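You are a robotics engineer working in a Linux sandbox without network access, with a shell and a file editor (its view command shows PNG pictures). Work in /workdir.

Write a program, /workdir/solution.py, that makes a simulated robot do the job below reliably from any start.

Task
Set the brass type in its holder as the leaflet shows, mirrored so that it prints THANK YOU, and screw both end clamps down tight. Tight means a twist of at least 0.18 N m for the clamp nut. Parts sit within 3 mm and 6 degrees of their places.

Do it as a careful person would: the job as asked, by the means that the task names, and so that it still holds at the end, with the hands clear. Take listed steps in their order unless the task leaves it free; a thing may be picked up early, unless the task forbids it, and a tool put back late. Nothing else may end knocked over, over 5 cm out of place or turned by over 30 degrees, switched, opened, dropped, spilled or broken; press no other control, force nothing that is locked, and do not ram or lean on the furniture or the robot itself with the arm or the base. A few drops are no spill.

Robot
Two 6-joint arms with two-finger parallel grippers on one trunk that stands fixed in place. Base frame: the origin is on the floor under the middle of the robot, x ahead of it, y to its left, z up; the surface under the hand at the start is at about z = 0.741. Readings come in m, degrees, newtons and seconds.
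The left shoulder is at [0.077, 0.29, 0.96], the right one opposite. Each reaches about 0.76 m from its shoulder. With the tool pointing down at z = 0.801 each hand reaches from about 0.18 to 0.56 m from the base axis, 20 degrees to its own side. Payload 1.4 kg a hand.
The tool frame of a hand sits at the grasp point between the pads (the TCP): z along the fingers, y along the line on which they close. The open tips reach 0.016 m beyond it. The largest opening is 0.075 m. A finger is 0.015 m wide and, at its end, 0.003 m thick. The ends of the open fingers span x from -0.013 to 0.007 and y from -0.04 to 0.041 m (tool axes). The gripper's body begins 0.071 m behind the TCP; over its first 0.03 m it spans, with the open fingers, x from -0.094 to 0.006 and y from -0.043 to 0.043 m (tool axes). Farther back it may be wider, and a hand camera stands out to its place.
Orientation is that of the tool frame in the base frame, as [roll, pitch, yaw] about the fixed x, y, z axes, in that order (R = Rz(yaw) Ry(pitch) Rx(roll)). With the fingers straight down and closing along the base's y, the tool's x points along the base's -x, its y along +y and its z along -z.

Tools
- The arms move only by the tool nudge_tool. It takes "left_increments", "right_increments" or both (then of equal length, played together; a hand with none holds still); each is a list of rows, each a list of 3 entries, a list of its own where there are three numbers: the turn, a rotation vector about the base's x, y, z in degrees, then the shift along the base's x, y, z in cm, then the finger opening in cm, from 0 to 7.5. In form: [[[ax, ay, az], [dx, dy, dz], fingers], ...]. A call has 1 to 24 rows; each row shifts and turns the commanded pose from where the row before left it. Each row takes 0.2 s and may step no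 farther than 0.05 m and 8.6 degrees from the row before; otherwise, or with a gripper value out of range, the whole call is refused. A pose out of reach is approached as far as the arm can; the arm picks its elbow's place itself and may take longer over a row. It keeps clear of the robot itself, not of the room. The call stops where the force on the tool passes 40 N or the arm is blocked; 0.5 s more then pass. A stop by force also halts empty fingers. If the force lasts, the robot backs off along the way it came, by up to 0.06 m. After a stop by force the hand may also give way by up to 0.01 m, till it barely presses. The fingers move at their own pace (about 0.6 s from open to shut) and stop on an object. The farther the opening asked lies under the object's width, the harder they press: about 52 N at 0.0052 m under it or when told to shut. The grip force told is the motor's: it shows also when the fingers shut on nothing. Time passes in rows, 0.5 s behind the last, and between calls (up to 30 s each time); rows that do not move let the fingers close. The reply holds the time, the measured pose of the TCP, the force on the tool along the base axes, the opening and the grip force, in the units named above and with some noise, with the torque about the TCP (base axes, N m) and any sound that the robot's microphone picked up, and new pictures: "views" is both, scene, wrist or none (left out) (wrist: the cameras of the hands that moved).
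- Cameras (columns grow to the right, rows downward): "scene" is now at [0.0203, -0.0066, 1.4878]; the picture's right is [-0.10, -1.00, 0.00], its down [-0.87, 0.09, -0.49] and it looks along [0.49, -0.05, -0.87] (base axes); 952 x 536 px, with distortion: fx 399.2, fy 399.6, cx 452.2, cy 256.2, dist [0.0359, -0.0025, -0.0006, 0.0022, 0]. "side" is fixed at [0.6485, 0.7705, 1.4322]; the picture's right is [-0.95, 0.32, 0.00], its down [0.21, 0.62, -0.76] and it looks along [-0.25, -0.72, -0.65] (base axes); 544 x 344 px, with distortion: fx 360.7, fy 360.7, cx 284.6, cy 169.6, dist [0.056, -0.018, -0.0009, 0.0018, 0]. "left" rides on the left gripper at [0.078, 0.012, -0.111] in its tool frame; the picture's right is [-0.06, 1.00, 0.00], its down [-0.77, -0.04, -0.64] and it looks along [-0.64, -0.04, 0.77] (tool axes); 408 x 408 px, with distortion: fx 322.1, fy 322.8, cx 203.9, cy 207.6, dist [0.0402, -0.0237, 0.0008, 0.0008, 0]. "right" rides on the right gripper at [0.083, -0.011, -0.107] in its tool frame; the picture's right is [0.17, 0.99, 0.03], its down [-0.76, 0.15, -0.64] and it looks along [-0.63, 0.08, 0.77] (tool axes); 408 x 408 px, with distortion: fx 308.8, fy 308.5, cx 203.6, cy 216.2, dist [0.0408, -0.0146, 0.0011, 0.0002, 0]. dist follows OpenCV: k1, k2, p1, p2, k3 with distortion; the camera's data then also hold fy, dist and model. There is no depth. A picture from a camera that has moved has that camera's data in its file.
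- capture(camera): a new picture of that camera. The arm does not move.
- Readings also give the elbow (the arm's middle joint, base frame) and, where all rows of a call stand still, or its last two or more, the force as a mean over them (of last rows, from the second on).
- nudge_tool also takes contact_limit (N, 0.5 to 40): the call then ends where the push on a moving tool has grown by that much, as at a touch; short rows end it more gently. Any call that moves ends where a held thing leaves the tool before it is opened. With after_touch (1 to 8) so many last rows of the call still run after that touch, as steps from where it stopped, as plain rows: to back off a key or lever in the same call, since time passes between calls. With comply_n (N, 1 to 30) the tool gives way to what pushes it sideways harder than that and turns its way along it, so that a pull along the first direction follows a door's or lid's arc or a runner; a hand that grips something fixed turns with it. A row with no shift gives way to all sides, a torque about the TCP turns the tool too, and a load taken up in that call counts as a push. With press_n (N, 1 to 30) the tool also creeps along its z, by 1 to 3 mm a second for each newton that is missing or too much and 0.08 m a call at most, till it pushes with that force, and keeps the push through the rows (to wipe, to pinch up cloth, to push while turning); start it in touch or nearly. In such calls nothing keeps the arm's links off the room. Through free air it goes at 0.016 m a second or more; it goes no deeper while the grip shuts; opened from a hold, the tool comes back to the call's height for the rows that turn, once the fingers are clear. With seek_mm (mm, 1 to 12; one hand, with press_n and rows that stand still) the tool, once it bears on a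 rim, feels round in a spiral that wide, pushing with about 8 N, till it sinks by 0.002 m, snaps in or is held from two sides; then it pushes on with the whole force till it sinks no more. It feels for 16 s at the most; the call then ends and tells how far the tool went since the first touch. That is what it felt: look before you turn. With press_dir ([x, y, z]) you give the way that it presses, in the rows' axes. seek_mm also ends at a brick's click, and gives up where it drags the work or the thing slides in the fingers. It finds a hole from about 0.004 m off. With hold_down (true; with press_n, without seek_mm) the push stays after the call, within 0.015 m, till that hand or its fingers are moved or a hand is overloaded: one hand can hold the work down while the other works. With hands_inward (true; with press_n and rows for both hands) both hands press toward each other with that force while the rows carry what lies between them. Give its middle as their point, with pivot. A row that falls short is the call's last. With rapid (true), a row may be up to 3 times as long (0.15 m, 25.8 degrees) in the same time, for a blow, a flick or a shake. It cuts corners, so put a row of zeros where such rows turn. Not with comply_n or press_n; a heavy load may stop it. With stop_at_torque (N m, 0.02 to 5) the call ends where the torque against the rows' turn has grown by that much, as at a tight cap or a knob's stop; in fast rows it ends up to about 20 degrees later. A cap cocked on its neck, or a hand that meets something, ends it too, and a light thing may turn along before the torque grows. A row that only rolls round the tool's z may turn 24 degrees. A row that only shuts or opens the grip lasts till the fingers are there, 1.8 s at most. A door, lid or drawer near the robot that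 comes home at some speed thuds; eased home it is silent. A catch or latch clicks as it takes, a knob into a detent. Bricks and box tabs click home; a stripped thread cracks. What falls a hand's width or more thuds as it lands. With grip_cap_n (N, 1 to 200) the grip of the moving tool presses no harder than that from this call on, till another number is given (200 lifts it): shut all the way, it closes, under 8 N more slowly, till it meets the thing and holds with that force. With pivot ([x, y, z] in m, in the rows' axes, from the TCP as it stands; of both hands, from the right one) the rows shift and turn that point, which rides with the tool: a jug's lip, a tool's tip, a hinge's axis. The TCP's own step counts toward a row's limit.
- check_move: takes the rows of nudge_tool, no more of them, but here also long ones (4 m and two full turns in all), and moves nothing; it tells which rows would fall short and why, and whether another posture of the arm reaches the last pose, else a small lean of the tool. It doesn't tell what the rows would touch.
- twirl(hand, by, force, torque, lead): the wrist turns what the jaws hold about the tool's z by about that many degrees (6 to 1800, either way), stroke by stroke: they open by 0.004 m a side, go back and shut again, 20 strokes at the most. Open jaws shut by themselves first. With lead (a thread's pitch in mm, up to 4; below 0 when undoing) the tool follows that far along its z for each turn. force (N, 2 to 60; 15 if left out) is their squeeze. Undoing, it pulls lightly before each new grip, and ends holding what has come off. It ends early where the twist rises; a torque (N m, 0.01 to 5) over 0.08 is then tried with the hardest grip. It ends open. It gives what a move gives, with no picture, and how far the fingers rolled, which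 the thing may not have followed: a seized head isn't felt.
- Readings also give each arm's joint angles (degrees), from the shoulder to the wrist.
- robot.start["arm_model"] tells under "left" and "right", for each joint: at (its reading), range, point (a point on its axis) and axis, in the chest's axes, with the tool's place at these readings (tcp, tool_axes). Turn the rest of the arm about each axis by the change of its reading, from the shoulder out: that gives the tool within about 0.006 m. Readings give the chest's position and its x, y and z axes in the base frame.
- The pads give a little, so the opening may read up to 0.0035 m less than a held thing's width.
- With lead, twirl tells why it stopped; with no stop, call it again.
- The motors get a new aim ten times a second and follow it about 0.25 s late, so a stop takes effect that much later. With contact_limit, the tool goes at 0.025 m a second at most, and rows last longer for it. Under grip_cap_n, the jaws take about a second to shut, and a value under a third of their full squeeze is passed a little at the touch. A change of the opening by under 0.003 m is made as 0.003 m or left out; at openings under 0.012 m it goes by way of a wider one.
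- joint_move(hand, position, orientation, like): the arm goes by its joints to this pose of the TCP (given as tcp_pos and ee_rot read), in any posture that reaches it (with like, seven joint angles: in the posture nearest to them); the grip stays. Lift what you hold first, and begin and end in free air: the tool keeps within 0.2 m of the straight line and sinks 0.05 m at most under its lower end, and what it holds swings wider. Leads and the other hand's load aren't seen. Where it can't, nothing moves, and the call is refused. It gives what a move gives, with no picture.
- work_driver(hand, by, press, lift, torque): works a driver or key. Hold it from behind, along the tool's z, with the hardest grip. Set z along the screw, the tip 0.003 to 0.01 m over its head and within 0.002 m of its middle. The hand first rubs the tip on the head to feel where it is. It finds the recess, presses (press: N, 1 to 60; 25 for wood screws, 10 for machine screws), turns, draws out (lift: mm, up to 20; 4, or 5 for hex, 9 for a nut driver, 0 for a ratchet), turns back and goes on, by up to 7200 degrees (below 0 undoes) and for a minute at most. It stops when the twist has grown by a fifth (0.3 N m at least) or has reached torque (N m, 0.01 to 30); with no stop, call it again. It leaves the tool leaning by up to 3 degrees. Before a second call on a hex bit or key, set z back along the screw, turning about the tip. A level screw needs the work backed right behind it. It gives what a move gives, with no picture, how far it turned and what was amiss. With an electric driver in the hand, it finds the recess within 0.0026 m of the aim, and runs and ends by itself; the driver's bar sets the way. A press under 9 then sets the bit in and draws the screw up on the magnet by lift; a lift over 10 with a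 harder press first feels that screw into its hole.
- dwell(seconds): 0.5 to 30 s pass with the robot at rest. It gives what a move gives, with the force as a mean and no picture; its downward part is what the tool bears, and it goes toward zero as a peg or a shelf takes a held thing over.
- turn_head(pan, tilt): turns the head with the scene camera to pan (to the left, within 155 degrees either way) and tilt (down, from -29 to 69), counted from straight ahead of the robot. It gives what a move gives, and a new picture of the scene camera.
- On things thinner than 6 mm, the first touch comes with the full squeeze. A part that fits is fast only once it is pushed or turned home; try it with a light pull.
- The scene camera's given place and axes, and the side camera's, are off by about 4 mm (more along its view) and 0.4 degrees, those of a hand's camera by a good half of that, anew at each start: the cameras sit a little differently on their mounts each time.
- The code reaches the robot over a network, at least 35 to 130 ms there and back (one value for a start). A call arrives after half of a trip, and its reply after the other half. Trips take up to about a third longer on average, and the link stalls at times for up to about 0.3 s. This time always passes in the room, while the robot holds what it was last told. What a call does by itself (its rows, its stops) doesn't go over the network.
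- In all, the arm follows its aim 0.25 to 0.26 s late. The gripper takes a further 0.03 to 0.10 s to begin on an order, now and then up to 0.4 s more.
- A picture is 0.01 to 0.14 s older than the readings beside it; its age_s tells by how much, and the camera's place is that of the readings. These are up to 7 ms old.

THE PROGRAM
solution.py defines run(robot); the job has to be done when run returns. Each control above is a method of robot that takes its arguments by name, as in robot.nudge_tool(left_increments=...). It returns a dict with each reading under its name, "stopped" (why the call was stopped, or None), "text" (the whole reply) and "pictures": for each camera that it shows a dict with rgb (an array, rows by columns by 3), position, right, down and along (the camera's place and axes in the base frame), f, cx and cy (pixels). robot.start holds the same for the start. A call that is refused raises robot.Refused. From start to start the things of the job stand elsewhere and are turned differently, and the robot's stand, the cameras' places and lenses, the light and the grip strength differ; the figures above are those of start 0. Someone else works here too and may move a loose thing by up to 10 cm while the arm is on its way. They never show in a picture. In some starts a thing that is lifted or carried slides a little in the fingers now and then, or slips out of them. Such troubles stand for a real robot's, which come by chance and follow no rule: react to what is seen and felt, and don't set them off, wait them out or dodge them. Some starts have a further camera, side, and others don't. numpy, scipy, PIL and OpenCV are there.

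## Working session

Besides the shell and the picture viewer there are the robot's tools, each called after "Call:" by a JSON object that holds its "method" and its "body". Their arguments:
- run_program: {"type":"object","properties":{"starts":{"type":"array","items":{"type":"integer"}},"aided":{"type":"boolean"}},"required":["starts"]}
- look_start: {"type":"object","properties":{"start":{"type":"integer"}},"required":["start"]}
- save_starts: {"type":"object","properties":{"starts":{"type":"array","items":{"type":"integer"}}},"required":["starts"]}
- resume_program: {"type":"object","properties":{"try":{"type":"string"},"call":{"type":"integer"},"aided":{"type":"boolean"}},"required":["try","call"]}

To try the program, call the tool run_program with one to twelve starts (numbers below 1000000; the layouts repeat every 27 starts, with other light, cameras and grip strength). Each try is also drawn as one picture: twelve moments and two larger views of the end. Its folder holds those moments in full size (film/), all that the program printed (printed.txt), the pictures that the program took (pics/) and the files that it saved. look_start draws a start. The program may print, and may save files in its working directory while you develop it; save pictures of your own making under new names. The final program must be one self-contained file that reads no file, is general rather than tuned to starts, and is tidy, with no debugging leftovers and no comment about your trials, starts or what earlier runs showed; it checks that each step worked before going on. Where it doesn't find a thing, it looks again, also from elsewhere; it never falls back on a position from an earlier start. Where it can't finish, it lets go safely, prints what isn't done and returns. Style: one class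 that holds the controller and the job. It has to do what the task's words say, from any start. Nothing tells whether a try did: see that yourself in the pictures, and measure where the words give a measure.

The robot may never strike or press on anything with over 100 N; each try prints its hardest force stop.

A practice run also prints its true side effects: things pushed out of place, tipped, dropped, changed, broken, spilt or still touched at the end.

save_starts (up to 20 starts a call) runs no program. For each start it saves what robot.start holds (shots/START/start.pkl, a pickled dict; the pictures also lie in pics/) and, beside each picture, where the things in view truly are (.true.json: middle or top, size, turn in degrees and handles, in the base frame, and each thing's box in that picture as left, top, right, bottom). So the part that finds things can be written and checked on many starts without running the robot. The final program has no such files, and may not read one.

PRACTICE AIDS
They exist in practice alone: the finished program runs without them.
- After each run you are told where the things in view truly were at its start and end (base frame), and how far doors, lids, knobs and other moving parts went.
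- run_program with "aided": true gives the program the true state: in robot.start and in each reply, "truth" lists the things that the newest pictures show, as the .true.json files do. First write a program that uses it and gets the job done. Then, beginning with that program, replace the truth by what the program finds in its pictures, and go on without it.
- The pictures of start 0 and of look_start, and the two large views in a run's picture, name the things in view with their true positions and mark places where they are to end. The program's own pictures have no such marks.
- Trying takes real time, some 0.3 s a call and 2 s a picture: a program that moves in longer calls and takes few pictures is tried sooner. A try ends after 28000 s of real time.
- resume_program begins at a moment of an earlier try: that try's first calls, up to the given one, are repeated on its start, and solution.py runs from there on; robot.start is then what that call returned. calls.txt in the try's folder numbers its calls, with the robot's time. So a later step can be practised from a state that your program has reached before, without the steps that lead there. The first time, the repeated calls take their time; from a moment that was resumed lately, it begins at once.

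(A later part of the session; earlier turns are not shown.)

```bash
cd /workdir; cat src/30_vision* src/35_bench*
```

```text
# ---------------------------------------------------------------- pictures

SCATTER = np.random.default_rng(0).normal(size=(60, 6)) * np.linspace(0, 1.5, 60)[:, None] ** 0.5


def make_view(picture):
    axes = Rotation.from_matrix(np.c_[picture["right"], picture["down"], picture["along"]]).as_matrix()
    focal = np.array([picture["f"], picture.get("fy", picture["f"])], float)
    return Record(image=np.asarray(picture["rgb"], np.float32), pose=pose(picture["position"], axes), focal=focal,
                  centre=np.array([picture["cx"], picture["cy"]], float),
                  lens=np.array(picture.get("dist", np.zeros(5)), float), arm=None, blockers=[])


def project(view, points):
    """Pixels of points given in the camera's frame."""
    flat = np.clip(points[..., :2] / np.maximum(points[..., 2:], 1e-3), -2, 2)
    x, y = flat[..., 0], flat[..., 1]
    k1, k2, p1, p2, k3 = view.lens
    r2 = x * x + y * y
    gain = 1 + r2 * (k1 + r2 * (k2 + r2 * k3))
    bent = np.stack([x * gain + 2 * p1 * x * y + p2 * (r2 + 2 * x * x),
                     y * gain + p1 * (r2 + 2 * y * y) + 2 * p2 * x * y], -1)
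    return bent * view.focal + view.centre


def in_sight(view, points, blockers=(), margin=1.5 * MM, border=4):
    """Which of the points, given in the camera's frame, show in the picture."""
    pixels = project(view, points)
    seen = (np.abs(points[..., :2]).max(-1) < 1.6 * points[..., 2]) & (points[..., 2] > 0.02)
    seen &= ((pixels > border) & (pixels < np.array(view.image.shape[1::-1]) - 1 - border)).all(-1)
    for frame, planes in [*view.blockers, *blockers]:
        local = inverse(frame)
        seen[seen] = ~hidden(local[:3, 3], apply(local, points[seen]), planes, margin)
    return seen


def sample(image, pixels):
    pixels = pixels.astype(np.float32)
    return cv2.remap(image, pixels[..., 0], pixels[..., 1], cv2.INTER_CUBIC, borderMode=cv2.BORDER_REPLICATE)


def flatten(view, plane, half, step, blockers=()):
    """The picture as seen square on to the xy plane of a pose in the camera's frame; rows run along y."""
    xs, ys = (np.arange(-round(h / step), round(h / step) + 1) * step for h in np.broadcast_to(half, 2))
    grid = np.stack(np.meshgrid(xs, ys, [0.0]), -1)[:, :, 0]
    points = apply(plane, grid)
    return sample(view.image, project(view, points)), in_sight(view, points, blockers, border=1), grid


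def find_edges(image, pixels, normals, looks, reach):
    """For each pixel, how far along its normal the likeliest edges lie, and how far each is to be trusted."""
    offsets = np.arange(-reach - 3, reach + 3.01, 0.5)
    along = normals[:, ::-1] * [-1, 1]
    line = pixels[:, None] + offsets[:, None] * normals[:, None]
    profile = np.mean([sample(image, line + side * along[:, None]) for side in (-1.2, 0, 1.2)], 0)
    slope = 2 * gaussian_filter1d(profile, 1.3, axis=1, order=1, mode="nearest")
    strength = np.where(looks[:, None] <= TINT, np.linalg.norm(slope, axis=2),
                        np.einsum("nkc,nc->nk", slope, EDGE_COLOUR[looks]))
    inner = strength[:, 1:-1]
    peaks = inner.clip(0) * (inner > strength[:, :-2]) * (inner >= strength[:, 2:]) * (np.abs(offsets[1:-1]) <= reach)
    greening = gaussian_filter1d(greenness(profile), 4, axis=1, order=1, mode="nearest")[:, 1:-1]
    trust = (1 - 4 / (peaks + 2)).clip(0) * np.where(looks[:, None] == TINT, (greening / 0.02).clip(0.15, 1), 1)
    rows, best = np.arange(len(pixels))[:, None], np.argsort(-trust, axis=1)[:, :int(1 + min(reach / 2, 6))]
    before, top, after = (strength[rows, best + k] for k in range(3))
    fine = 0.25 * (before - after) / np.minimum(before - 2 * top + after, -1e-9)
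    return offsets[best + 1] + np.clip(fine, -0.5, 0.5), trust[rows, best]


def align(jacobian, offsets, trust, steps, prior, astray, blur):
    """Draws each trial step on to the edges nearest to it; gives the best step, its misses and its weights."""
    for scale in (*np.geomspace(blur, 0.8, 6), None):
        misses = offsets - (steps @ jacobian.T)[..., None]
        weights = trust / (1 + (misses / (scale or 1.0)) ** 2) ** 2
        nearest = weights.argmax(2)[..., None]
        misses, weights = (np.take_along_axis(values, nearest, 2)[..., 0] for values in (misses, weights))
        if scale:
            pull = (weights[..., None] * jacobian).transpose(0, 2, 1) / (0.7 * scale) ** 2
            steps = steps + np.linalg.solve(pull @ jacobian + prior,
                                            pull @ misses[..., None] - prior @ (astray + steps)[..., None])[..., 0]
    best = np.argmax(weights.sum(1) - 0.3 * np.einsum("si,ij,sj->s", astray + steps, prior, astray + steps))
    return steps[best], misses[best], weights[best]


def fit_shape(view, outline, guess, spread, blockers=()):
    """Fits a shape's edges to the picture, starting from poses around its guessed one in the camera's frame.

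    Spread is the covariance of the guess. The result holds the pose, the information that the picture
    gives on it, the number of edge points in sight and the share of them that were found.
    """
    prior, estimate = np.linalg.inv(spread), guess
    for reach in (None, 4, 2.5):
        eye = inverse(estimate)[:3, 3]
        seen = in_sight(view, apply(estimate, outline.edges[:, :3]), blockers)
        for planes in outline.solids:
            seen &= ~hidden(eye, outline.edges[:, :3], planes, -0.05 * MM)
        edges = outline.edges[seen]
        if len(edges) < 8:
            return Record(pose=guess, information=np.zeros((6, 6)), count=0, share=0.0)
        points, looks = edges[:, :3], edges[:, 6].astype(int)
        pixels = project(view, apply(estimate, points))
        moves = np.stack([project(view, apply(estimate, points + 1e-5 * e)) - pixels for e in np.eye(3)], 2) / 1e-5
        normals = unit(np.einsum("nij,nj->ni", moves, edges[:, 3:6]))[:, ::-1] * [-1, 1]
        pull = np.einsum("ni,nij->nj", normals, moves)
        jacobian, steps = np.c_[pull, np.cross(points, pull)], np.zeros((1, 6))
        if reach is None:
            steps = SCATTER @ np.linalg.cholesky(spread).T
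            reach = np.clip(round(3 * np.percentile(np.std(steps @ jacobian.T, 0), 80)), 4, 40)
        offsets, trust = find_edges(view.image, pixels, normals, looks, reach)
        if (looks == PALE).any():
            found = pixels[:, None] + offsets[..., None] * normals[:, None]
            gaps = np.linalg.norm(found[:, :, None] - pixels[looks == PALE], axis=3).min(2)
            trust = np.where((looks[:, None] == PALE) | (gaps > 2.5) | (len(steps) > 1), trust, trust.clip(0, 0.15))
        step, misses, weights = align(jacobian, offsets, trust * edges[:, 7:], steps, prior, between(guess, estimate),
                                      max(reach / 4, 1.2))
        estimate = estimate @ screw(step)
    found = (np.abs(misses) < 0.9) & (weights > 0.04 * edges[:, 7])
    return Record(pose=estimate, information=(jacobian * weights[:, None]).T @ jacobian / 0.6 ** 2, count=len(edges),
                  share=float(np.average(found, weights=edges[:, 7])))


def correlate(feature, valid, template, mask):
    """Normalised correlation of a masked template with the valid part of a feature picture."""
    def slide(picture, kernel):
        return cv2.matchTemplate(picture.astype(np.float32), kernel.astype(np.float32), cv2.TM_CCORR)

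    feature = (feature - feature.mean()) * valid
    count = np.maximum(slide(valid, mask), 1)
    mean, level = slide(feature, mask) / count, slide(valid, template * mask) / count
    variance = np.maximum(slide(feature ** 2, mask) / count - mean ** 2, 0)
    contrast = np.maximum(slide(valid, template ** 2 * mask) / count - level ** 2, 1e-3)
    score = (slide(feature, template * mask) / count - mean * level) / np.sqrt((variance + 1e-3) * contrast)
    return score * np.clip(count / mask.sum() / 0.85, 0, 1)


def paint(rings, yaw, half, step):
    """Outlines, turned by yaw and filled, on the same grid as a flattened picture."""
    size, fine = 2 * round(half / step) + 1, 4
    canvas = np.zeros((size * fine, size * fine), np.uint8)
    turn = rotation(yaw * EZ)[:2, :2]
    cv2.fillPoly(canvas, [np.round(16 * ((np.asarray(r) @ turn.T / step + size / 2) * fine - 0.5)).astype(np.int32)
                          for r in rings], 255, shift=4)
    return cv2.resize(canvas, (size, size), interpolation=cv2.INTER_AREA).astype(np.float32) / 255


def peak(scores, grid):
    """The best of a template's scores and the place on the grid that its middle has there."""
    border = (len(grid) - len(scores)) // 2
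    return float(scores.max()), grid[border:, border:][np.unravel_index(scores.argmax(), scores.shape)]


def best_match(feature, valid, grid, templates):
    """The score and the pose on the grid of the best of the (yaw, template, mask) triples."""
    score, place, yaw = max(((*peak(correlate(feature, valid, template, mask), grid), yaw)
                             for yaw, template, mask in templates), key=lambda match: match[0])
    return score, upright(place, yaw)


def greenness(image):
    return np.log((image[..., 1] + 8).clip(1) / (image[..., 0] + 8).clip(1))


def match_type(view, foot, radius, names, yaws=np.arange(36) * 10 * DEG):
    """Scores each letter near a guessed foot pose in the camera's frame; gives name: (score, pose)."""
    step, half = 0.8 * MM, 14.4 * MM
    image, valid, grid = flatten(view, foot @ pose(TYPE_HEIGHT * EZ), radius + half, step)
    feature = np.sqrt(image[..., :2].mean(2).clip(0) / 255) * 4
    result = {}
    for name in names:
        rings = [MM * np.array(ring) for ring in GLYPHS[name]]
        wide, deep = TYPE_WIDTH[name] / 2 - 0.3 * MM, TYPE_DEPTH / 2 - 0.8 * MM
        templates = ((yaw, cv2.GaussianBlur(paint(rings, yaw, half, step), None, 0.7),
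                      paint([rectangle(-wide, wide, -deep, deep)], yaw, half, step)) for yaw in yaws)
        score, place = best_match(feature, valid, grid, templates)
        result[name] = (score, foot @ place)
    return result


def match_nut(view, foot, radius):
    """Finds a disc without the bench's tint that has a dark hole in its middle; gives the score and its pose."""
    step, half = 0.8 * MM, 17.6 * MM
    image, valid, grid = flatten(view, foot @ pose(NUT_HEIGHT * EZ), radius + half, step)
    hole, face, body, margin = (paint([arc(0, 0, r)], 0, half, step) for r in (NUT_HOLE, 8 * MM, NUT_RADIUS, 16.5 * MM))
    score, place = peak((correlate(-greenness(image), valid, body, margin)
                         + correlate(-np.log(image.mean(2).clip(0) + 15), valid, hole, face)) / 2, grid)
    return score, foot @ pose(place)


def darkness(image):
    return -np.log(image[..., 1].clip(0) + 15) - 1.5 * greenness(image).clip(0)


def brassiness(image):
    return np.log((image[..., 0] + 8).clip(1) / (image[..., 2] + 8).clip(1)).clip(None, 0.8)


def match_block(view, middle, radius, name, feature_of):
    """Finds a block's outline near a guessed pose of its foot's middle; gives the score and that middle's pose."""
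    x, y, height = np.ptp(SHAPES[name].box, axis=0) / [2, 2, 1]
    step, half, top = 1.2 * MM, x + 14.4 * MM, middle @ pose(height * EZ)
    image, valid, grid = flatten(view, top, radius + half, step)
    eye, templates = inverse(top)[:3, 3], []
    for yaw in np.arange(30) * 6 * DEG:
        points = corners((-x, x), (-y, y), (-height, 0)) @ rotation(yaw * EZ).T
        shadow = (eye + (points - eye) * eye[2] / (eye[2] - points[:, 2:]))[:, :2]
        body = paint([shadow[ConvexHull(shadow).vertices]], 0, half, step)
        templates.append((yaw, body, cv2.dilate(body, np.ones((9, 9), np.uint8))))
    score, place = best_match(feature_of(image), valid, grid, templates)
    return score, middle @ place


def hole_contrast(view, clamp):
    """How much darker than its rim the picture is where a clamp of this pose would have its hole."""
    image, valid, grid = flatten(view, clamp @ pose(CLAMP_HEIGHT * EZ), 8 * MM, 0.5 * MM)
    radius = np.linalg.norm(grid, axis=2)
    hole, rim = valid & (radius < 2.8 * MM), valid & (radius > 4.8 * MM) & (radius < 7.5 * MM)
    if hole.sum() < 30 or rim.sum() < 60:
        return None
    return float(np.log((np.median(image[rim]) + 6) / (image[hole].mean() + 6)))


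ROUGH = np.diag([3 * MM, 3 * MM, 5 * MM, 3 * DEG, 3 * DEG, 6 * DEG]) ** 2


def suggestions(view, middle, radius, names):
    """Likely parts near a guessed pose of a middle in the camera's frame, as (score, name, pose)."""
    found = []
    letters = match_type(view, middle, radius, [name for name in names if name in ROW])
    ranking = sorted(letters, key=lambda name: -letters[name][0])
    scores = [letters[name][0] for name in ranking] + [0, 0]
    if scores[0] > 0.75 and scores[0] - scores[1] > 0.05:
        name = ranking[0]
        found += [(scores[0] + 0.1, name, letters[name][1] @ upright(0, turn))
                  for turn in ((0, 90 * DEG) if name == "O" else (0,))]
    if "nut" in names:
        score, place = match_nut(view, middle, radius)
        if score > 0.82:
            found.append((score, "nut", place))
    if "clamp" in names:
        score, place = match_block(view, middle, radius + 8 * MM, "clamp", darkness)
        ways = [place @ upright(0, turn) @ pose(-CLAMP_MIDDLE * EX) for turn in (0, np.pi)]
        holes = [hole_contrast(view, fit_shape(view, SHAPES["clamp"], way, ROUGH).pose) for way in ways]
        if None not in holes and abs(holes[0] - holes[1]) > 0.08:
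            found.append((score, "clamp", ways[int(np.argmax(holes))]))
    for name in TOPPLED.keys() & names:
        score, place = match_block(view, middle, radius, name, brassiness)
        if score > 0.8:
            found.append((score, name, place))
    return [entry for entry in found if entry[0] > 0.65]


# ---------------------------------------------------------------- the bench as the head camera sees it

SLACK = np.diag(np.repeat([1.5 * MM, 0.5 * DEG], 3) ** 2)
MAP_STEP, MAP_HALF, MAP_MIDDLE = 2 * MM, (0.36, 0.66), 0.54 * EX


def bench_map(view, camera, height):
    """The picture laid on a level plane, with how unlike the bench each cell looks (0 to 1)."""
    plane = pose(MAP_MIDDLE + height * EZ)
    image, valid, grid = flatten(view, inverse(camera) @ plane, MAP_HALF, MAP_STEP)
    tint = greenness(image)
    usual = np.median(tint[valid & (tint > 0.5 * np.percentile(tint[valid], 85))])
    return Record(image=image, points=apply(plane, grid), odd=np.where(valid, np.clip(1.7 - 2 * tint / usual, 0, 1), 1),
                  light=np.median(image[valid & (tint > 0.8 * usual)], 0))


def map_cells(points):
    """The rows and columns of a bench map under the points."""
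    cells = np.round((points[..., :2] - MAP_MIDDLE[:2] + MAP_HALF) / MAP_STEP).astype(int)
    cells = np.clip(cells, 0, np.round(2 * np.array(MAP_HALF) / MAP_STEP).astype(int))
    return cells[..., 1], cells[..., 0]


def disc(radius):
    size = 2 * round(radius / MAP_STEP) + 1
    return cv2.getStructuringElement(cv2.MORPH_ELLIPSE, (size, size))


def silhouette(bench, eye, points):
    """The cells of the map that the convex hull of the points covers, seen from the eye."""
    level = bench.points[0, 0, 2]
    rows, columns = map_cells(eye + (points - eye) * (eye[2] - level) / (eye[2] - points[:, 2:]))
    cover = np.zeros(bench.odd.shape, np.uint8)
    cv2.fillConvexPoly(cover, cv2.convexHull(np.c_[columns, rows].astype(np.int32)), 1)
    return cover


def guess_holder(bench):
    """The pose of a plate that lies on the bench behind a red stripe, or None."""
    red = (greenness(bench.image) < -0.5) & (bench.image[..., 0] > 1.6 * bench.image[..., 2])
    count, labels = cv2.connectedComponents(red.astype(np.uint8))
    inside = corners(np.linspace(-1, 1, 24) * (PLATE_END - 6 * MM), np.array([-1, 0, 1]) * (PLATE_SIDE - 7 * MM), (0,))
    outside = corners(np.linspace(-1, 1, 24) * PLATE_END, np.array([-1, 1]) * (PLATE_SIDE + 16 * MM), (0,))
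    best, found = 0.55, None
    for stripe in (bench.points[labels == label] for label in range(1, count)):
        if not 30 < len(stripe) < 250:
            continue
        along = np.linalg.eigh(np.cov(stripe[:, :2].T))[1][:, 1]
        for yaw in np.arctan2(along[1], along[0]) + np.array([0, 180])[:, None].repeat(7, 1).ravel() * DEG \
                + np.tile(np.arange(-3, 4), 2) * DEG:
            guess = upright(stripe.mean(0), yaw) @ pose((PLATE_SIDE + STRIPE_INSIDE) / 2 * EY)
            score = np.subtract(*(bench.odd[map_cells(apply(guess, part))].mean() for part in (inside, outside)))
            if score > best:
                best, found = score, guess
    return found


def fit_holder(view, guess, spread, blockers):
    """Fits the holder's edges; from a rough guess, first its plate alone."""
    if np.trace(spread[:3, :3]) > (4 * MM) ** 2:
        for _ in range(2):
            rough = fit_shape(view, PLATE, guess, spread + SLACK, blockers)
            guess = rough.pose
        spread = np.linalg.inv(np.linalg.inv(spread + SLACK) + blunted(rough, 1.5 * MM, 1.5 * DEG))
    return fit_shape(view, HOLDER, guess, 2 * spread + SLACK, blockers)


def tall_things(bench, covered):
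    """The cells that big things cover, such as the leaflet and the proof card, beyond the bench's near side."""
    clear = cv2.morphologyEx((bench.odd < 0.5).astype(np.uint8) | covered, cv2.MORPH_OPEN, disc(4 * MM))
    _, labels, sizes, _ = cv2.connectedComponentsWithStats(clear)
    other = (labels != 1 + sizes[1:, cv2.CC_STAT_AREA].argmax()).astype(np.uint8)
    big = cv2.dilate(cv2.morphologyEx(other, cv2.MORPH_OPEN, disc(26 * MM)), disc(12 * MM)) & other
    return big, big & (np.cumsum(1 - other, axis=1) > 20)


def loose_things(bench, covered, big):
    """Places where something of a part's size lies that neither the known things nor the big ones account for."""
    evidence = np.where(cv2.dilate(covered | big, disc(3 * MM)), 0, bench.odd).astype(np.float32)
    evidence = cv2.morphologyEx(evidence, cv2.MORPH_OPEN, disc(4 * MM))
    density = cv2.GaussianBlur(evidence, None, 6 * MM / MAP_STEP)
    crowding, places = cv2.GaussianBlur(big.astype(np.float32), None, 14 * MM / MAP_STEP), []
    while density.max() > 0.35:
        cell = np.unravel_index(density.argmax(), density.shape)
        x, y, _ = bench.points[cell]
        if crowding[cell] < 0.2 and x > 0.2 and abs(y) < 0.6 and np.hypot(x - 0.06, abs(y) - 0.3) < 0.75:
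            places.append(bench.points[cell])
        density[np.linalg.norm(bench.points - bench.points[cell], axis=2) < 27 * MM] = 0
    return places
```

```bash
cd /workdir; cat src/40_arm* src/50_settings* src/60_control* src/62_move*
```

```text
# ---------------------------------------------------------------- arm kinematics

MOVING_JOINTS = [0, 1, 3, 4, 5, 6]
# What is unknown about an arm: its stand's shift and tilt, each joint's offset and passing play,
# and a further shift that comes as the elbow straightens.
SHIFT, TILT, OFFSET, PLAY, STRETCH = slice(0, 3), slice(3, 5), slice(5, 11), slice(11, 17), slice(17, 20)
PLAY_SIZE = np.array([0.12, 0.08, 0.08, 0.14, 0.16, 0.12]) * DEG
ARM_SIGMA = np.r_[np.array([10, 4, 10]) * MM, np.array([0.6, 1.6, 0.6, 2, 2, 4.5, 1.6, 2.5]) * DEG, PLAY_SIZE,
                  np.full(3, 6 * MM)]
BACKLASH = np.array([0.19, 0, 0, 0, 0, 0]) * DEG


def make_chain(model, chest):
    """An arm's six joints in the base frame; the axes of the last two meet at the wrist."""
    def rows(key):
        return np.array(model[key], float)[MOVING_JOINTS]

    points, axes = apply(chest, rows("point")), unit(rows("axis")) @ chest[:3, :3].T
    tool = chest @ pose(model["tcp"], Rotation.from_matrix(np.transpose(model["tool_axes"])).as_matrix())
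    return Record(zero=rows("at") * DEG, limits=rows("range") * DEG, points=points, axes=axes, tool=tool,
                  wrist=points[5] + axes[5] * (axes[5] @ (points[4] - points[5])))


def forward(chain, joints):
    frame = chain.tool
    for axis, point, angle in zip(chain.axes[::-1], chain.points[::-1], (joints - chain.zero)[::-1]):
        frame = turned(frame, axis * angle, point)
    return frame


def angle_about(axis, first, second):
    sine = axis @ (first[[1, 2, 0]] * second[[2, 0, 1]] - first[[2, 0, 1]] * second[[1, 2, 0]])
    return np.arctan2(sine, first @ second - (first @ axis) * (second @ axis))


def solve_joints(chain, tool):
    """The joint angles, elbow up, that give the tool's pose; None beyond the stretched arm."""
    axes, points, normal = chain.axes, chain.points, chain.axes[1]
    motion = tool @ inverse(chain.tool)
    swing = angle_about(axes[0], chain.wrist - points[0], apply(motion, chain.wrist) - points[0])
    motion = turned(motion, -swing * axes[0], points[0])
    turn = motion[:3, :3]
    pitch = angle_about(normal, axes[5], turn @ axes[5])
    turn = rotation(-pitch * normal) @ turn
    side = angle_about(axes[4], axes[5], turn @ axes[5])
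    roll = angle_about(axes[5], axes[4], rotation(-side * axes[4]) @ turn @ axes[4])
    span = apply(motion, chain.wrist) - rotation(pitch * normal) @ (chain.wrist - points[3]) - points[1]
    upper, fore = points[2] - points[1], points[3] - points[2]
    cosine = (span @ span - upper @ upper - fore @ fore) / (2 * np.linalg.norm(upper) * np.linalg.norm(fore))
    if abs(cosine) >= 1:
        return None
    elbow = np.arccos(cosine) - angle_about(normal, upper, fore)
    shoulder = angle_about(normal, upper + rotation(elbow * normal) @ fore, span)
    return wrap(chain.zero + [swing, shoulder, elbow, pitch - shoulder - elbow, side, roll])


def freedom(chain, joints):
    """The least angle by which the joints could still turn before a limit or the stretched elbow."""
    if joints is None:
        return -1.0
    return min((joints - chain.limits[:, 0]).min(), (chain.limits[:, 1] - joints).min(), (joints[2] - 20 * DEG) / 2)


def mismatch(tool, target):
    """The shift and turn from the tool to the target in base axes."""
    return np.r_[target[:3, 3] - tool[:3, 3], rotation_vector(target[:3, :3] @ tool[:3, :3].T)]


def slopes_at(chain, joints, point):
    """How a point of the tool shifts, and the tool turns, with each joint."""
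    tool = forward(chain, joints) @ pose(point)
    return np.transpose([mismatch(tool, forward(chain, joints + step) @ pose(point)) for step in 1e-5 * np.eye(6)]) / 1e-5


def polar_pose(chain, bearing, reach, height, heading=0.0, lean=0.0, bank=0.0):
    """The tool's pose from its bearing and distance from the arm's stand; heading counts from the bearing."""
    x, y = chain.points[0, :2] + reach * np.array([np.cos(bearing), np.sin(bearing)])
    return pose((x, y, height), tool_axes(bearing + heading, lean, bank))


def polar_of(chain, tool):
    x, y = tool[:2, 3] - chain.points[0, :2]
    bearing, heading = np.arctan2(y, x), np.arctan2(-tool[0, 1], tool[1, 1])
    return np.array([bearing, np.hypot(x, y), tool[2, 3], wrap(heading - bearing),
                     np.arctan2(-tool[2, 0], -tool[2, 2]), np.arcsin(tool[2, 1])])


def eased(chain, path, pace):
    """Joint angles, a row apart, that start and end gently along a path of joint angles."""
    path = np.array(path)
    tools = [forward(chain, joints) for joints in path]
    steps = np.array([mismatch(*pair) for pair in zip(tools, tools[1:])])
    rows = np.max([np.linalg.norm(steps[:, :3], axis=1) / (34 * MM), np.linalg.norm(steps[:, 3:], axis=1) / (6.8 * DEG),
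                   np.abs(np.diff(path, axis=0)).max(1) / (7.5 * DEG)], 0) / pace
    marks = np.r_[0, np.cumsum(rows + 1e-9)]
    ramp = np.arange(1, np.ceil(marks[-1] + 1.6) + 1)
    speeds = np.minimum(ramp, ramp[::-1]).clip(0, 2.5)
    reached = np.cumsum(speeds) / speeds.sum() * marks[-1]
    return list(np.transpose([np.interp(reached, marks, column) for column in path.T]))


def stand_of(chain, errors, elbow):
    """How the arm's stand seems displaced at this reading of the elbow; a big shift fades as the arm stretches."""
    fading = errors[STRETCH] - errors[SHIFT] * np.linalg.norm(errors[SHIFT]) / (20 * MM)
    shift = errors[SHIFT] + fading / (1 + (elbow / (35 * DEG)) ** 4)
    return shifted(turned(np.eye(4), [*errors[TILT], 0], chain.points[0]), shift)


def true_pose(chain, errors, joints):
    """Where the tool truly is at these joint readings."""
    return stand_of(chain, errors, joints[2]) @ forward(chain, joints + errors[OFFSET] + errors[PLAY])


def readings_for(chain, errors, tool):
    """The joint readings at which the tool truly has this pose, or None."""
    stand = stand_of(chain, errors, 60 * DEG)
    for _ in range(6):
        joints = solve_joints(chain, inverse(stand) @ tool)
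        if joints is None:
            return None
        joints = joints - errors[OFFSET] - errors[PLAY]
        change = stand_of(chain, errors, joints[2]) - stand
        if np.abs(change).max() < 0.2 * MM:
            break
        stand += 0.8 * change
    return joints


# ---------------------------------------------------------------- the running estimate of everything unknown

def add_unknowns(belief, mean, sigma):
    """Adds independent unknowns to the estimate and gives their slots."""
    slots = len(belief.mean) + np.arange(len(mean))
    belief.mean, belief.spread = np.pad(belief.mean, (0, len(mean))), np.pad(belief.spread, (0, len(mean)))
    reset_unknowns(belief, slots, mean, sigma)
    return slots


def reset_unknowns(belief, slots, mean, sigma):
    fade_unknowns(belief, slots, np.zeros(len(slots)), sigma)
    belief.mean[slots] = mean


def fade_unknowns(belief, slots, kept, sigma):
    """Keeps only a share of what is known on these unknowns, which scatter about zero."""
    belief.mean[slots] *= kept
    belief.spread[slots] *= kept[:, None]
    belief.spread[:, slots] *= kept
    belief.spread[slots, slots] += (1 - kept ** 2) * np.square(sigma)


def doubt_unknowns(belief, slots, sigma):
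    belief.spread[slots, slots] += np.square(sigma)


def linearise(predict, mean, slots):
    """A predicted pose and how it shifts and turns with each of the slots."""
    centre, columns = predict(mean), []
    for slot in slots:
        nudged = mean.copy()
        nudged[slot] += 1e-5
        columns.append(between(centre, predict(nudged)) / 1e-5)
    return centre, np.transpose(columns)


def foresee(belief, predict, slots):
    """A predicted pose and its covariance."""
    centre, slopes = linearise(predict, belief.mean, slots)
    return centre, slopes @ belief.spread[np.ix_(slots, slots)] @ slopes.T


def assimilate(belief, predict, slots, measured, information, gate=60):
    """Updates the estimate with a measured pose unless that is too far from the predicted one."""
    strengths, directions = np.linalg.eigh((information + information.T) / 2)
    whiten, mean = (directions * np.sqrt(strengths.clip(0))).T, belief.mean
    for _ in range(2):
        centre, slopes = linearise(predict, mean, slots)
        surprise = whiten @ (between(centre, measured) + slopes @ (mean - belief.mean)[slots])
        slopes = whiten @ slopes
        cross = belief.spread[:, slots] @ slopes.T
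        inner = np.linalg.inv(slopes @ cross[slots] + np.eye(6))
        mean = belief.mean + cross @ inner @ surprise
    if surprise @ inner @ surprise > gate:
        return False
    spread = belief.spread - cross @ inner @ cross.T
    belief.mean, belief.spread = mean, (spread + spread.T) / 2
    return True


def blunted(fit, shift, turn, depth=0.0):
    """A fit's information, less what a shape's own faults put in doubt; depth is a share of the distance."""
    floor = np.diag(np.r_[np.full(3, shift), np.broadcast_to(turn, 3)] ** 2)
    eye = depth * inverse(fit.pose)[:3, 3]
    floor[:3, :3] += np.outer(eye, eye)
    return fit.information @ np.linalg.inv(np.eye(6) + floor @ fit.information)


# ---------------------------------------------------------------- settings

FULL_OPENING, PAD_GIVE = 75 * MM, 1 * MM
TRAVEL_HEIGHT = 85 * MM
# How far each joint's command must lead it while it turns up and while it turns down.
FRICTION_LAG = np.array([[0.44, 0.55, 0.2, 0.25, 0.35, 0.3], [-0.44, -0.9, -0.3, -0.2, -0.4, -0.3]]) * DEG
MOUNT_SPREAD = np.diag([2 * MM, 2 * MM, 3 * MM, 0.12 * DEG, 0.12 * DEG, 0.12 * DEG]) ** 2
HEAD_DIRECTIONS = ((0, 58), (18, 52), (-18, 52), (0, 68))
THREAD_LENGTH, THREAD_LEAD = 5.5 * MM, 1 * MM / (2 * np.pi)
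SNUG_TORQUE = 0.16
# A nut is tight once so many small turns in a row have each taken more than this twist.
TIGHT = ((2, 0.33), (7, 0.22))
STOCK = (*ROW, "clamp", "clamp", "nut", "nut")
# Farther than this from both arms, the hand's camera comes so low in a grasp that the set row would be in its way.
FAR = 0.625
STRETCHED = 40 * DEG
CARD_SLOPE, STAND_FRONT = 0.45, 0.172
STAGES = ((0.33, 0), (0.39, 0.2), (0.39, -0.2))
# How far a part may shift and turn in the fingers unnoticed, in the tool's axes.
GRIP_SIGMA = np.array([1.2 * MM, 0.15 * MM, 1.2 * MM, 0.4 * DEG, 3 * DEG, 0.4 * DEG])


def leaflet():
    """The steps in their order.

    Each names the part, its seat on the holder, the height of the rim that it must pass, how far to the left
    it keeps while it passes its neighbour's top, and how far to the right it is then eased.
    """
    def step(name, seat, rim, way_in=0.0, snug=0.0):
        return Record(name=name, seat=seat, rim=rim, way_in=way_in, snug=snug, part=None, turned=0.0, done=False)

    def fastening(side, way_in, snug):
        seat, rim = upright((side * STUD_PLACE, 0, BEVEL), 0 if side > 0 else np.pi), STUD_HEIGHT - BEVEL
        return [step("clamp", seat, rim, way_in, snug), step("nut", shifted(seat, CLAMP_HEIGHT * EZ), THREAD_LENGTH)]

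    steps, edge = fastening(1, 0, -0.9 * MM), STUD_PLACE - CLAMP_NOSE
    gap = (2 * edge - sum(TYPE_WIDTH.values())) / (len(ROW) + 1)
    for name in ROW:
        edge -= TYPE_WIDTH[name] + gap
        steps.append(step(name, pose((edge + TYPE_WIDTH[name] / 2, 0, BEVEL)), RAIL_HEIGHT - BEVEL, 3.5 * MM, 0.3 * MM))
    return steps + fastening(-1, 2 * MM, 0)


# ---------------------------------------------------------------- the controller and the job

class Setback(Exception):
    """A step that did not work."""


class Typesetter:
    """Moves both arms, keeps the estimate of the bench up to date and does the job step by step."""

    def __init__(self, robot):
        self.robot = robot
        self.belief = Record(mean=np.zeros(0), spread=np.zeros((0, 0)))
        self.arms = [self.make_arm(hand, side) for hand, side in (("left", 1), ("right", -1))]
        self.bench_slot = add_unknowns(self.belief, [0.741], [10 * MM])
        self.head_slots = add_unknowns(self.belief, np.zeros(6), np.r_[3 * MM, 3 * MM, 5 * MM, np.full(3, 0.3 * DEG)])
        self.holder_slots = add_unknowns(self.belief, np.zeros(4), np.ones(4))
        self.parts, self.room, self.steps, self.zigzag = [], None, leaflet(), 90 * DEG
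        self.take_readings(robot.start)

    def make_arm(self, hand, side):
        start = self.robot.start
        chain = make_chain(start["arm_model"][hand], pose(start["chest position"], np.transpose(start["chest axes"])))
        arm = Record(hand=hand, side=side, chain=chain, slots=add_unknowns(self.belief, 0 * ARM_SIGMA, ARM_SIGMA),
                     joints=chain.zero, command=chain.zero, lag=FRICTION_LAG.copy(), opening=FULL_OPENING, passed=[],
                     mount=None, mount_spread=MOUNT_SPREAD, parked=False, adrift=True, held=None, grip=None, looks=None)
        for swing, reach in ((-40, 0.42), (0, 0.35)):
            joints = solve_joints(chain, polar_pose(chain, side * swing * DEG, reach, 0.8))
            assimilate(self.belief, lambda mean: true_pose(chain, mean[arm.slots], joints), arm.slots,
                       forward(chain, joints), np.diag([1, 1, 1, 0, 0, 0]) / (7 * MM) ** 2)
        return arm

    # ------------------------------------------------------------ readings and estimates

    def call(self, control, **arguments):
        reply = getattr(self.robot, control)(**arguments)
        self.take_readings(reply)
        return reply

    def take_readings(self, reply):
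        for arm in self.arms:
            if arm.hand + "_tcp_pos" not in reply:
                continue
            arm.reading = pose(reply[arm.hand + "_tcp_pos"],
                               Rotation.from_euler("xyz", reply[arm.hand + "_ee_rot"], degrees=True).as_matrix())
            coarse = np.array(reply[arm.hand + "_joint angles"])[MOVING_JOINTS] * DEG
            motors = solve_joints(arm.chain, arm.reading)
            if motors is None or np.abs(motors - coarse).max() > 0.4 * DEG:
                motors = coarse
            joints = arm.joints
            for passed in (motors,) if reply.get("stopped") else (*arm.passed, motors):
                joints = np.clip(joints, passed - BACKLASH, passed + BACKLASH)
            moved = (np.abs(joints - arm.joints) - 0.15 * DEG).clip(0)
            fade_unknowns(self.belief, arm.slots[PLAY], np.exp(-moved / (4 * DEG) - moved.sum() / (60 * DEG)), PLAY_SIZE)
            arm.joints, arm.motors, arm.passed, arm.width = joints, motors, [], reply[arm.hand + "_width"]
            if reply.get("stopped"):
                arm.command, arm.adrift = motors, True
            arm.force, arm.torque = np.array(reply[arm.hand + "_force"]), np.array(reply[arm.hand + "_wrist_torque"])

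    def tool(self, arm, mean=None):
        return true_pose(arm.chain, (self.belief.mean if mean is None else mean)[arm.slots], arm.joints)

    def joints_for(self, arm, tool):
        return readings_for(arm.chain, self.belief.mean[arm.slots], tool)

    def bench(self, mean=None):
        return (self.belief.mean if mean is None else mean)[self.bench_slot[0]]

    def standing(self, slots, level, mean=None):
        x, y, rise, yaw = (self.belief.mean if mean is None else mean)[slots]
        return upright((x, y, self.bench(mean) + level + rise), yaw)

    def relocate(self, slots, place, shift, turn, rise=0.0):
        """Begins a thing's estimate anew from this place, with so much doubt."""
        reset_unknowns(self.belief, slots, [*place[:2, 3], 0, yaw_of(place)], [shift, shift, rise, turn])

    def holder(self, mean=None):
        return self.standing(self.holder_slots, PLATE_THICKNESS, mean)

    def place_of(self, part, mean=None):
        return self.standing(part.slots, part.level, mean)

    def middle_of(self, part):
        return apply(self.place_of(part), (*PLANS[part.name][0][:2], 0))

    def remoteness(self, point):
        return min(polar_of(arm.chain, pose(point))[1] for arm in self.arms)

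    def lying(self):
        return [part for part in self.parts if all(part is not arm.held for arm in self.arms)]

    def obstacles(self, but=None):
        return np.vstack([ground_plan("holder", self.holder())]
                         + [ground_plan(part.name, self.place_of(part)) for part in self.lying() if part is not but])

    # ------------------------------------------------------------ moving

    def anchor(self, arm, joints):
        """Commands the pose outright, so that the rows that follow start from a known one."""
        tool = forward(arm.chain, joints)
        arm.command, arm.adrift = joints, False
        self.call("joint_move", hand=arm.hand, position=tool[:3, 3].tolist(),
                  orientation=Rotation.from_matrix(tool[:3, :3]).as_euler("xyz", degrees=True).tolist())

    def drive(self, arm, commands, opening=None, passed=(), **stop):
        """Sends one row for each of the joint commands; False if a stop on torque, when asked for, ended them."""
        arm.opening, arm.parked = arm.opening if opening is None else min(opening, FULL_OPENING), False
        for first in range(0, len(commands), 24):
            batch, arm.passed = commands[first:first + 24], passed if first + 24 >= len(commands) else ()
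            tools = [forward(arm.chain, joints) for joints in (arm.command, *batch)]
            steps = [mismatch(*pair) for pair in zip(tools, tools[1:])]
            rows = [[(step[3:] / DEG).tolist(), (100 * step[:3]).tolist(), 100 * arm.opening] for step in steps]
            arm.command = batch[-1]
            reply = self.call("nudge_tool", **{arm.hand + "_increments": rows}, **stop)
            if reply["stopped"]:
                self.say("STOPPED", reply["stopped"])
                if stop and "torque" in reply["stopped"]:
                    return False
                raise Setback(reply["stopped"])
            if "out of reach" in reply["text"]:
                self.anchor(arm, arm.command)
        return True

    def set_fingers(self, arm, opening):
        self.drive(arm, [arm.command] * 2, opening)

    def reach(self, arm, tool):
        """The joint readings for the pose, or for one that leans out as little farther as the arm needs."""
        across = rotation(polar_of(arm.chain, tool)[0] * EZ) @ EY
        for lean in np.arange(16) * DEG:
            joints = self.joints_for(arm, turned(tool, -lean * across, tool[:3, 3]))
            if freedom(arm.chain, joints) >= 0:
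                return joints
        raise Setback(f"a pose is beyond the {arm.hand} arm's reach")

    def follow(self, arm, tools, pace=1.0, opening=None, **stop):
        """Leads the tool through the poses, asking as much more of each joint as friction holds it back."""
        path = [self.reach(arm, tool) for tool in tools]
        commands, strain, reached, run = [], arm.command - arm.joints, arm.joints, np.zeros(6)
        for joints in eased(arm.chain, [arm.joints, *path], pace):
            step = np.where(np.abs(joints - reached) > 0.12 * DEG, joints - reached, 0)
            strain = np.select([step > 0, step < 0], arm.lag, strain)
            reached, run = reached + step, np.where(step * run < 0, step, run + step)
            commands.append(joints + strain)
        finished = self.drive(arm, commands + commands[-1:], opening, path[:-1], **stop)
        if not stop:
            surprise = (arm.command - arm.joints - arm.lag).clip(-0.4 * DEG, 0.4 * DEG)
            arm.lag += 0.25 * np.array([run > 3 * DEG, run < -3 * DEG]) * surprise
        return finished

    def glide(self, arm, tool, pace=0.3, opening=None):
        """Moves the tool straight to the pose."""
        start = self.tool(arm)
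        step = mismatch(start, tool)
        count = 1 + int(max(np.linalg.norm(step[:3]) / (10 * MM), np.linalg.norm(step[3:]) / (5 * DEG)))
        self.follow(arm, [shifted(turned(start, share * step[3:], start[:3, 3]), share * step[:3])
                          for share in np.arange(1, count + 1) / count], pace, opening)

    def lower(self, arm, tool, point=TIP * EZ):
        """Lets the tool down by small steps, steering a point of it with the wrist, till it is at the pose or borne."""
        outward = rotation(polar_of(arm.chain, tool)[0] * EZ)
        way, heights = np.sign(arm.command - arm.joints - arm.lag.mean(0))[4], []
        while len(heights) < 5 or heights[-5] - heights[-1] > 1.2 * MM:
            radial, sideways, rise = (apply(tool, point) - apply(self.tool(arm), point)) @ outward
            self.say("     lower", -np.array([radial, sideways, rise]) * 1e3, (arm.command - arm.joints) / DEG)
            in_line = np.hypot(radial, sideways) < 1.4 * MM + max(-rise, 0) / 2
            if in_line and rise > -0.8 * MM:
                return
            slopes, command = outward.T @ slopes_at(arm.chain, arm.joints, point)[:3], arm.command.copy()
            if abs(sideways) > 0.3 * MM:
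                change = np.clip(0.7 * sideways / slopes[1, 4], -0.4 * DEG, 0.4 * DEG)
                command[4] += change + (np.sign(change) - way) * 0.15 * DEG
                way = np.sign(change)
            push = 0.55 * radial
            if abs(radial) > 1 * MM:
                command[3] += np.sign(radial) * np.clip(0.4 * abs(radial), 0.7 * MM, 1.6 * MM) / slopes[0, 3]
                push = 0
            command = solve_joints(arm.chain, shifted(forward(arm.chain, command), outward @ [push, 0, -1.4 * MM * in_line]))
            if freedom(arm.chain, command) < 0:
                return
            self.drive(arm, [command] * 2)
            heights.append(apply(self.tool(arm), point)[2])

    def headroom(self, arm, tool, joints):
        """The hand's distance from the robot's own stand and from the cards, which lean back as they rise."""
        wrist = true_pose(arm.chain, self.belief.mean[arm.slots], np.r_[joints[:4], 90 * DEG, 0])
        points = np.vstack([apply(tool, hand_skin(arm.mount, 35 * MM)), apply(wrist, WRIST_SKIN)])
        shadows = points - (CARD_SLOPE * (points[:, 2:] - self.bench()) + 7 * MM) * EX
        return min(self.room[map_cells(shadows)].min(), points[:, 0].min() - STAND_FRONT)

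    def route(self, arm, start, end):
        """Poses on an arc about the arm's stand, drawn in or out as far as it takes to pass the cards and the robot."""
        first, last = polar_of(arm.chain, start), polar_of(arm.chain, end)
        shares = np.linspace(0, 1, 3 + int(np.abs((last - first) / [4 * DEG, 0.02, 0.02, 10 * DEG, 6 * DEG, 6 * DEG]).max()))[1:-1]
        best, widest = None, -1
        for inward in (0, 0.03, -0.03, 0.06, -0.06, 0.1, -0.1, 0.15, -0.15):
            polars = first + shares[:, None] * (last - first)
            polars[:, 1] -= inward * np.sqrt(np.sin(np.pi * shares))
            tools = [polar_pose(arm.chain, *polar) for polar in polars]
            path = [self.joints_for(arm, tool) for tool in tools]
            if min(freedom(arm.chain, joints) for joints in path) < 0:
                continue
            room = min(self.headroom(arm, tool, joints) for tool, joints in zip(tools, path))
            if room > widest + 3 * MM:
                best, widest = tools, room
            if widest > 40 * MM:
                break
        if widest <= 0:
            raise Setback(f"there is no free way for the {arm.hand} arm")
        return best + [end]

    def raised(self, tool):
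        return shifted(tool, max(self.bench() + TRAVEL_HEIGHT - tool[2, 3], 0) * EZ)

    def travel(self, arm, tool, opening=None):
        """Moves the tool up, across and down to the pose."""
        start, end = self.raised(self.tool(arm)), self.raised(tool)
        if start[2, 3] > self.tool(arm)[2, 3] + 15 * MM:
            self.glide(arm, start)
        if arm.adrift:
            self.anchor(arm, arm.command)
        self.follow(arm, self.route(arm, start, end), 0.7 if arm.held else 1.0, opening)
        if end[2, 3] > tool[2, 3]:
            self.glide(arm, tool)

    def park(self, arm):
        if arm.parked:
            return
        tool = pose((0.3, 0.47 * arm.side, 1.0), tool_axes(30 * DEG * arm.side, 0))
        if self.tool(arm)[2, 3] < tool[2, 3] - 0.06:
            self.travel(arm, tool)
        self.anchor(arm, solve_joints(arm.chain, tool))
        arm.parked = True

    def use(self, arm):
        """Clears the bench for this arm."""
        for other in self.arms:
            if other is not arm:
                self.park(other)
```

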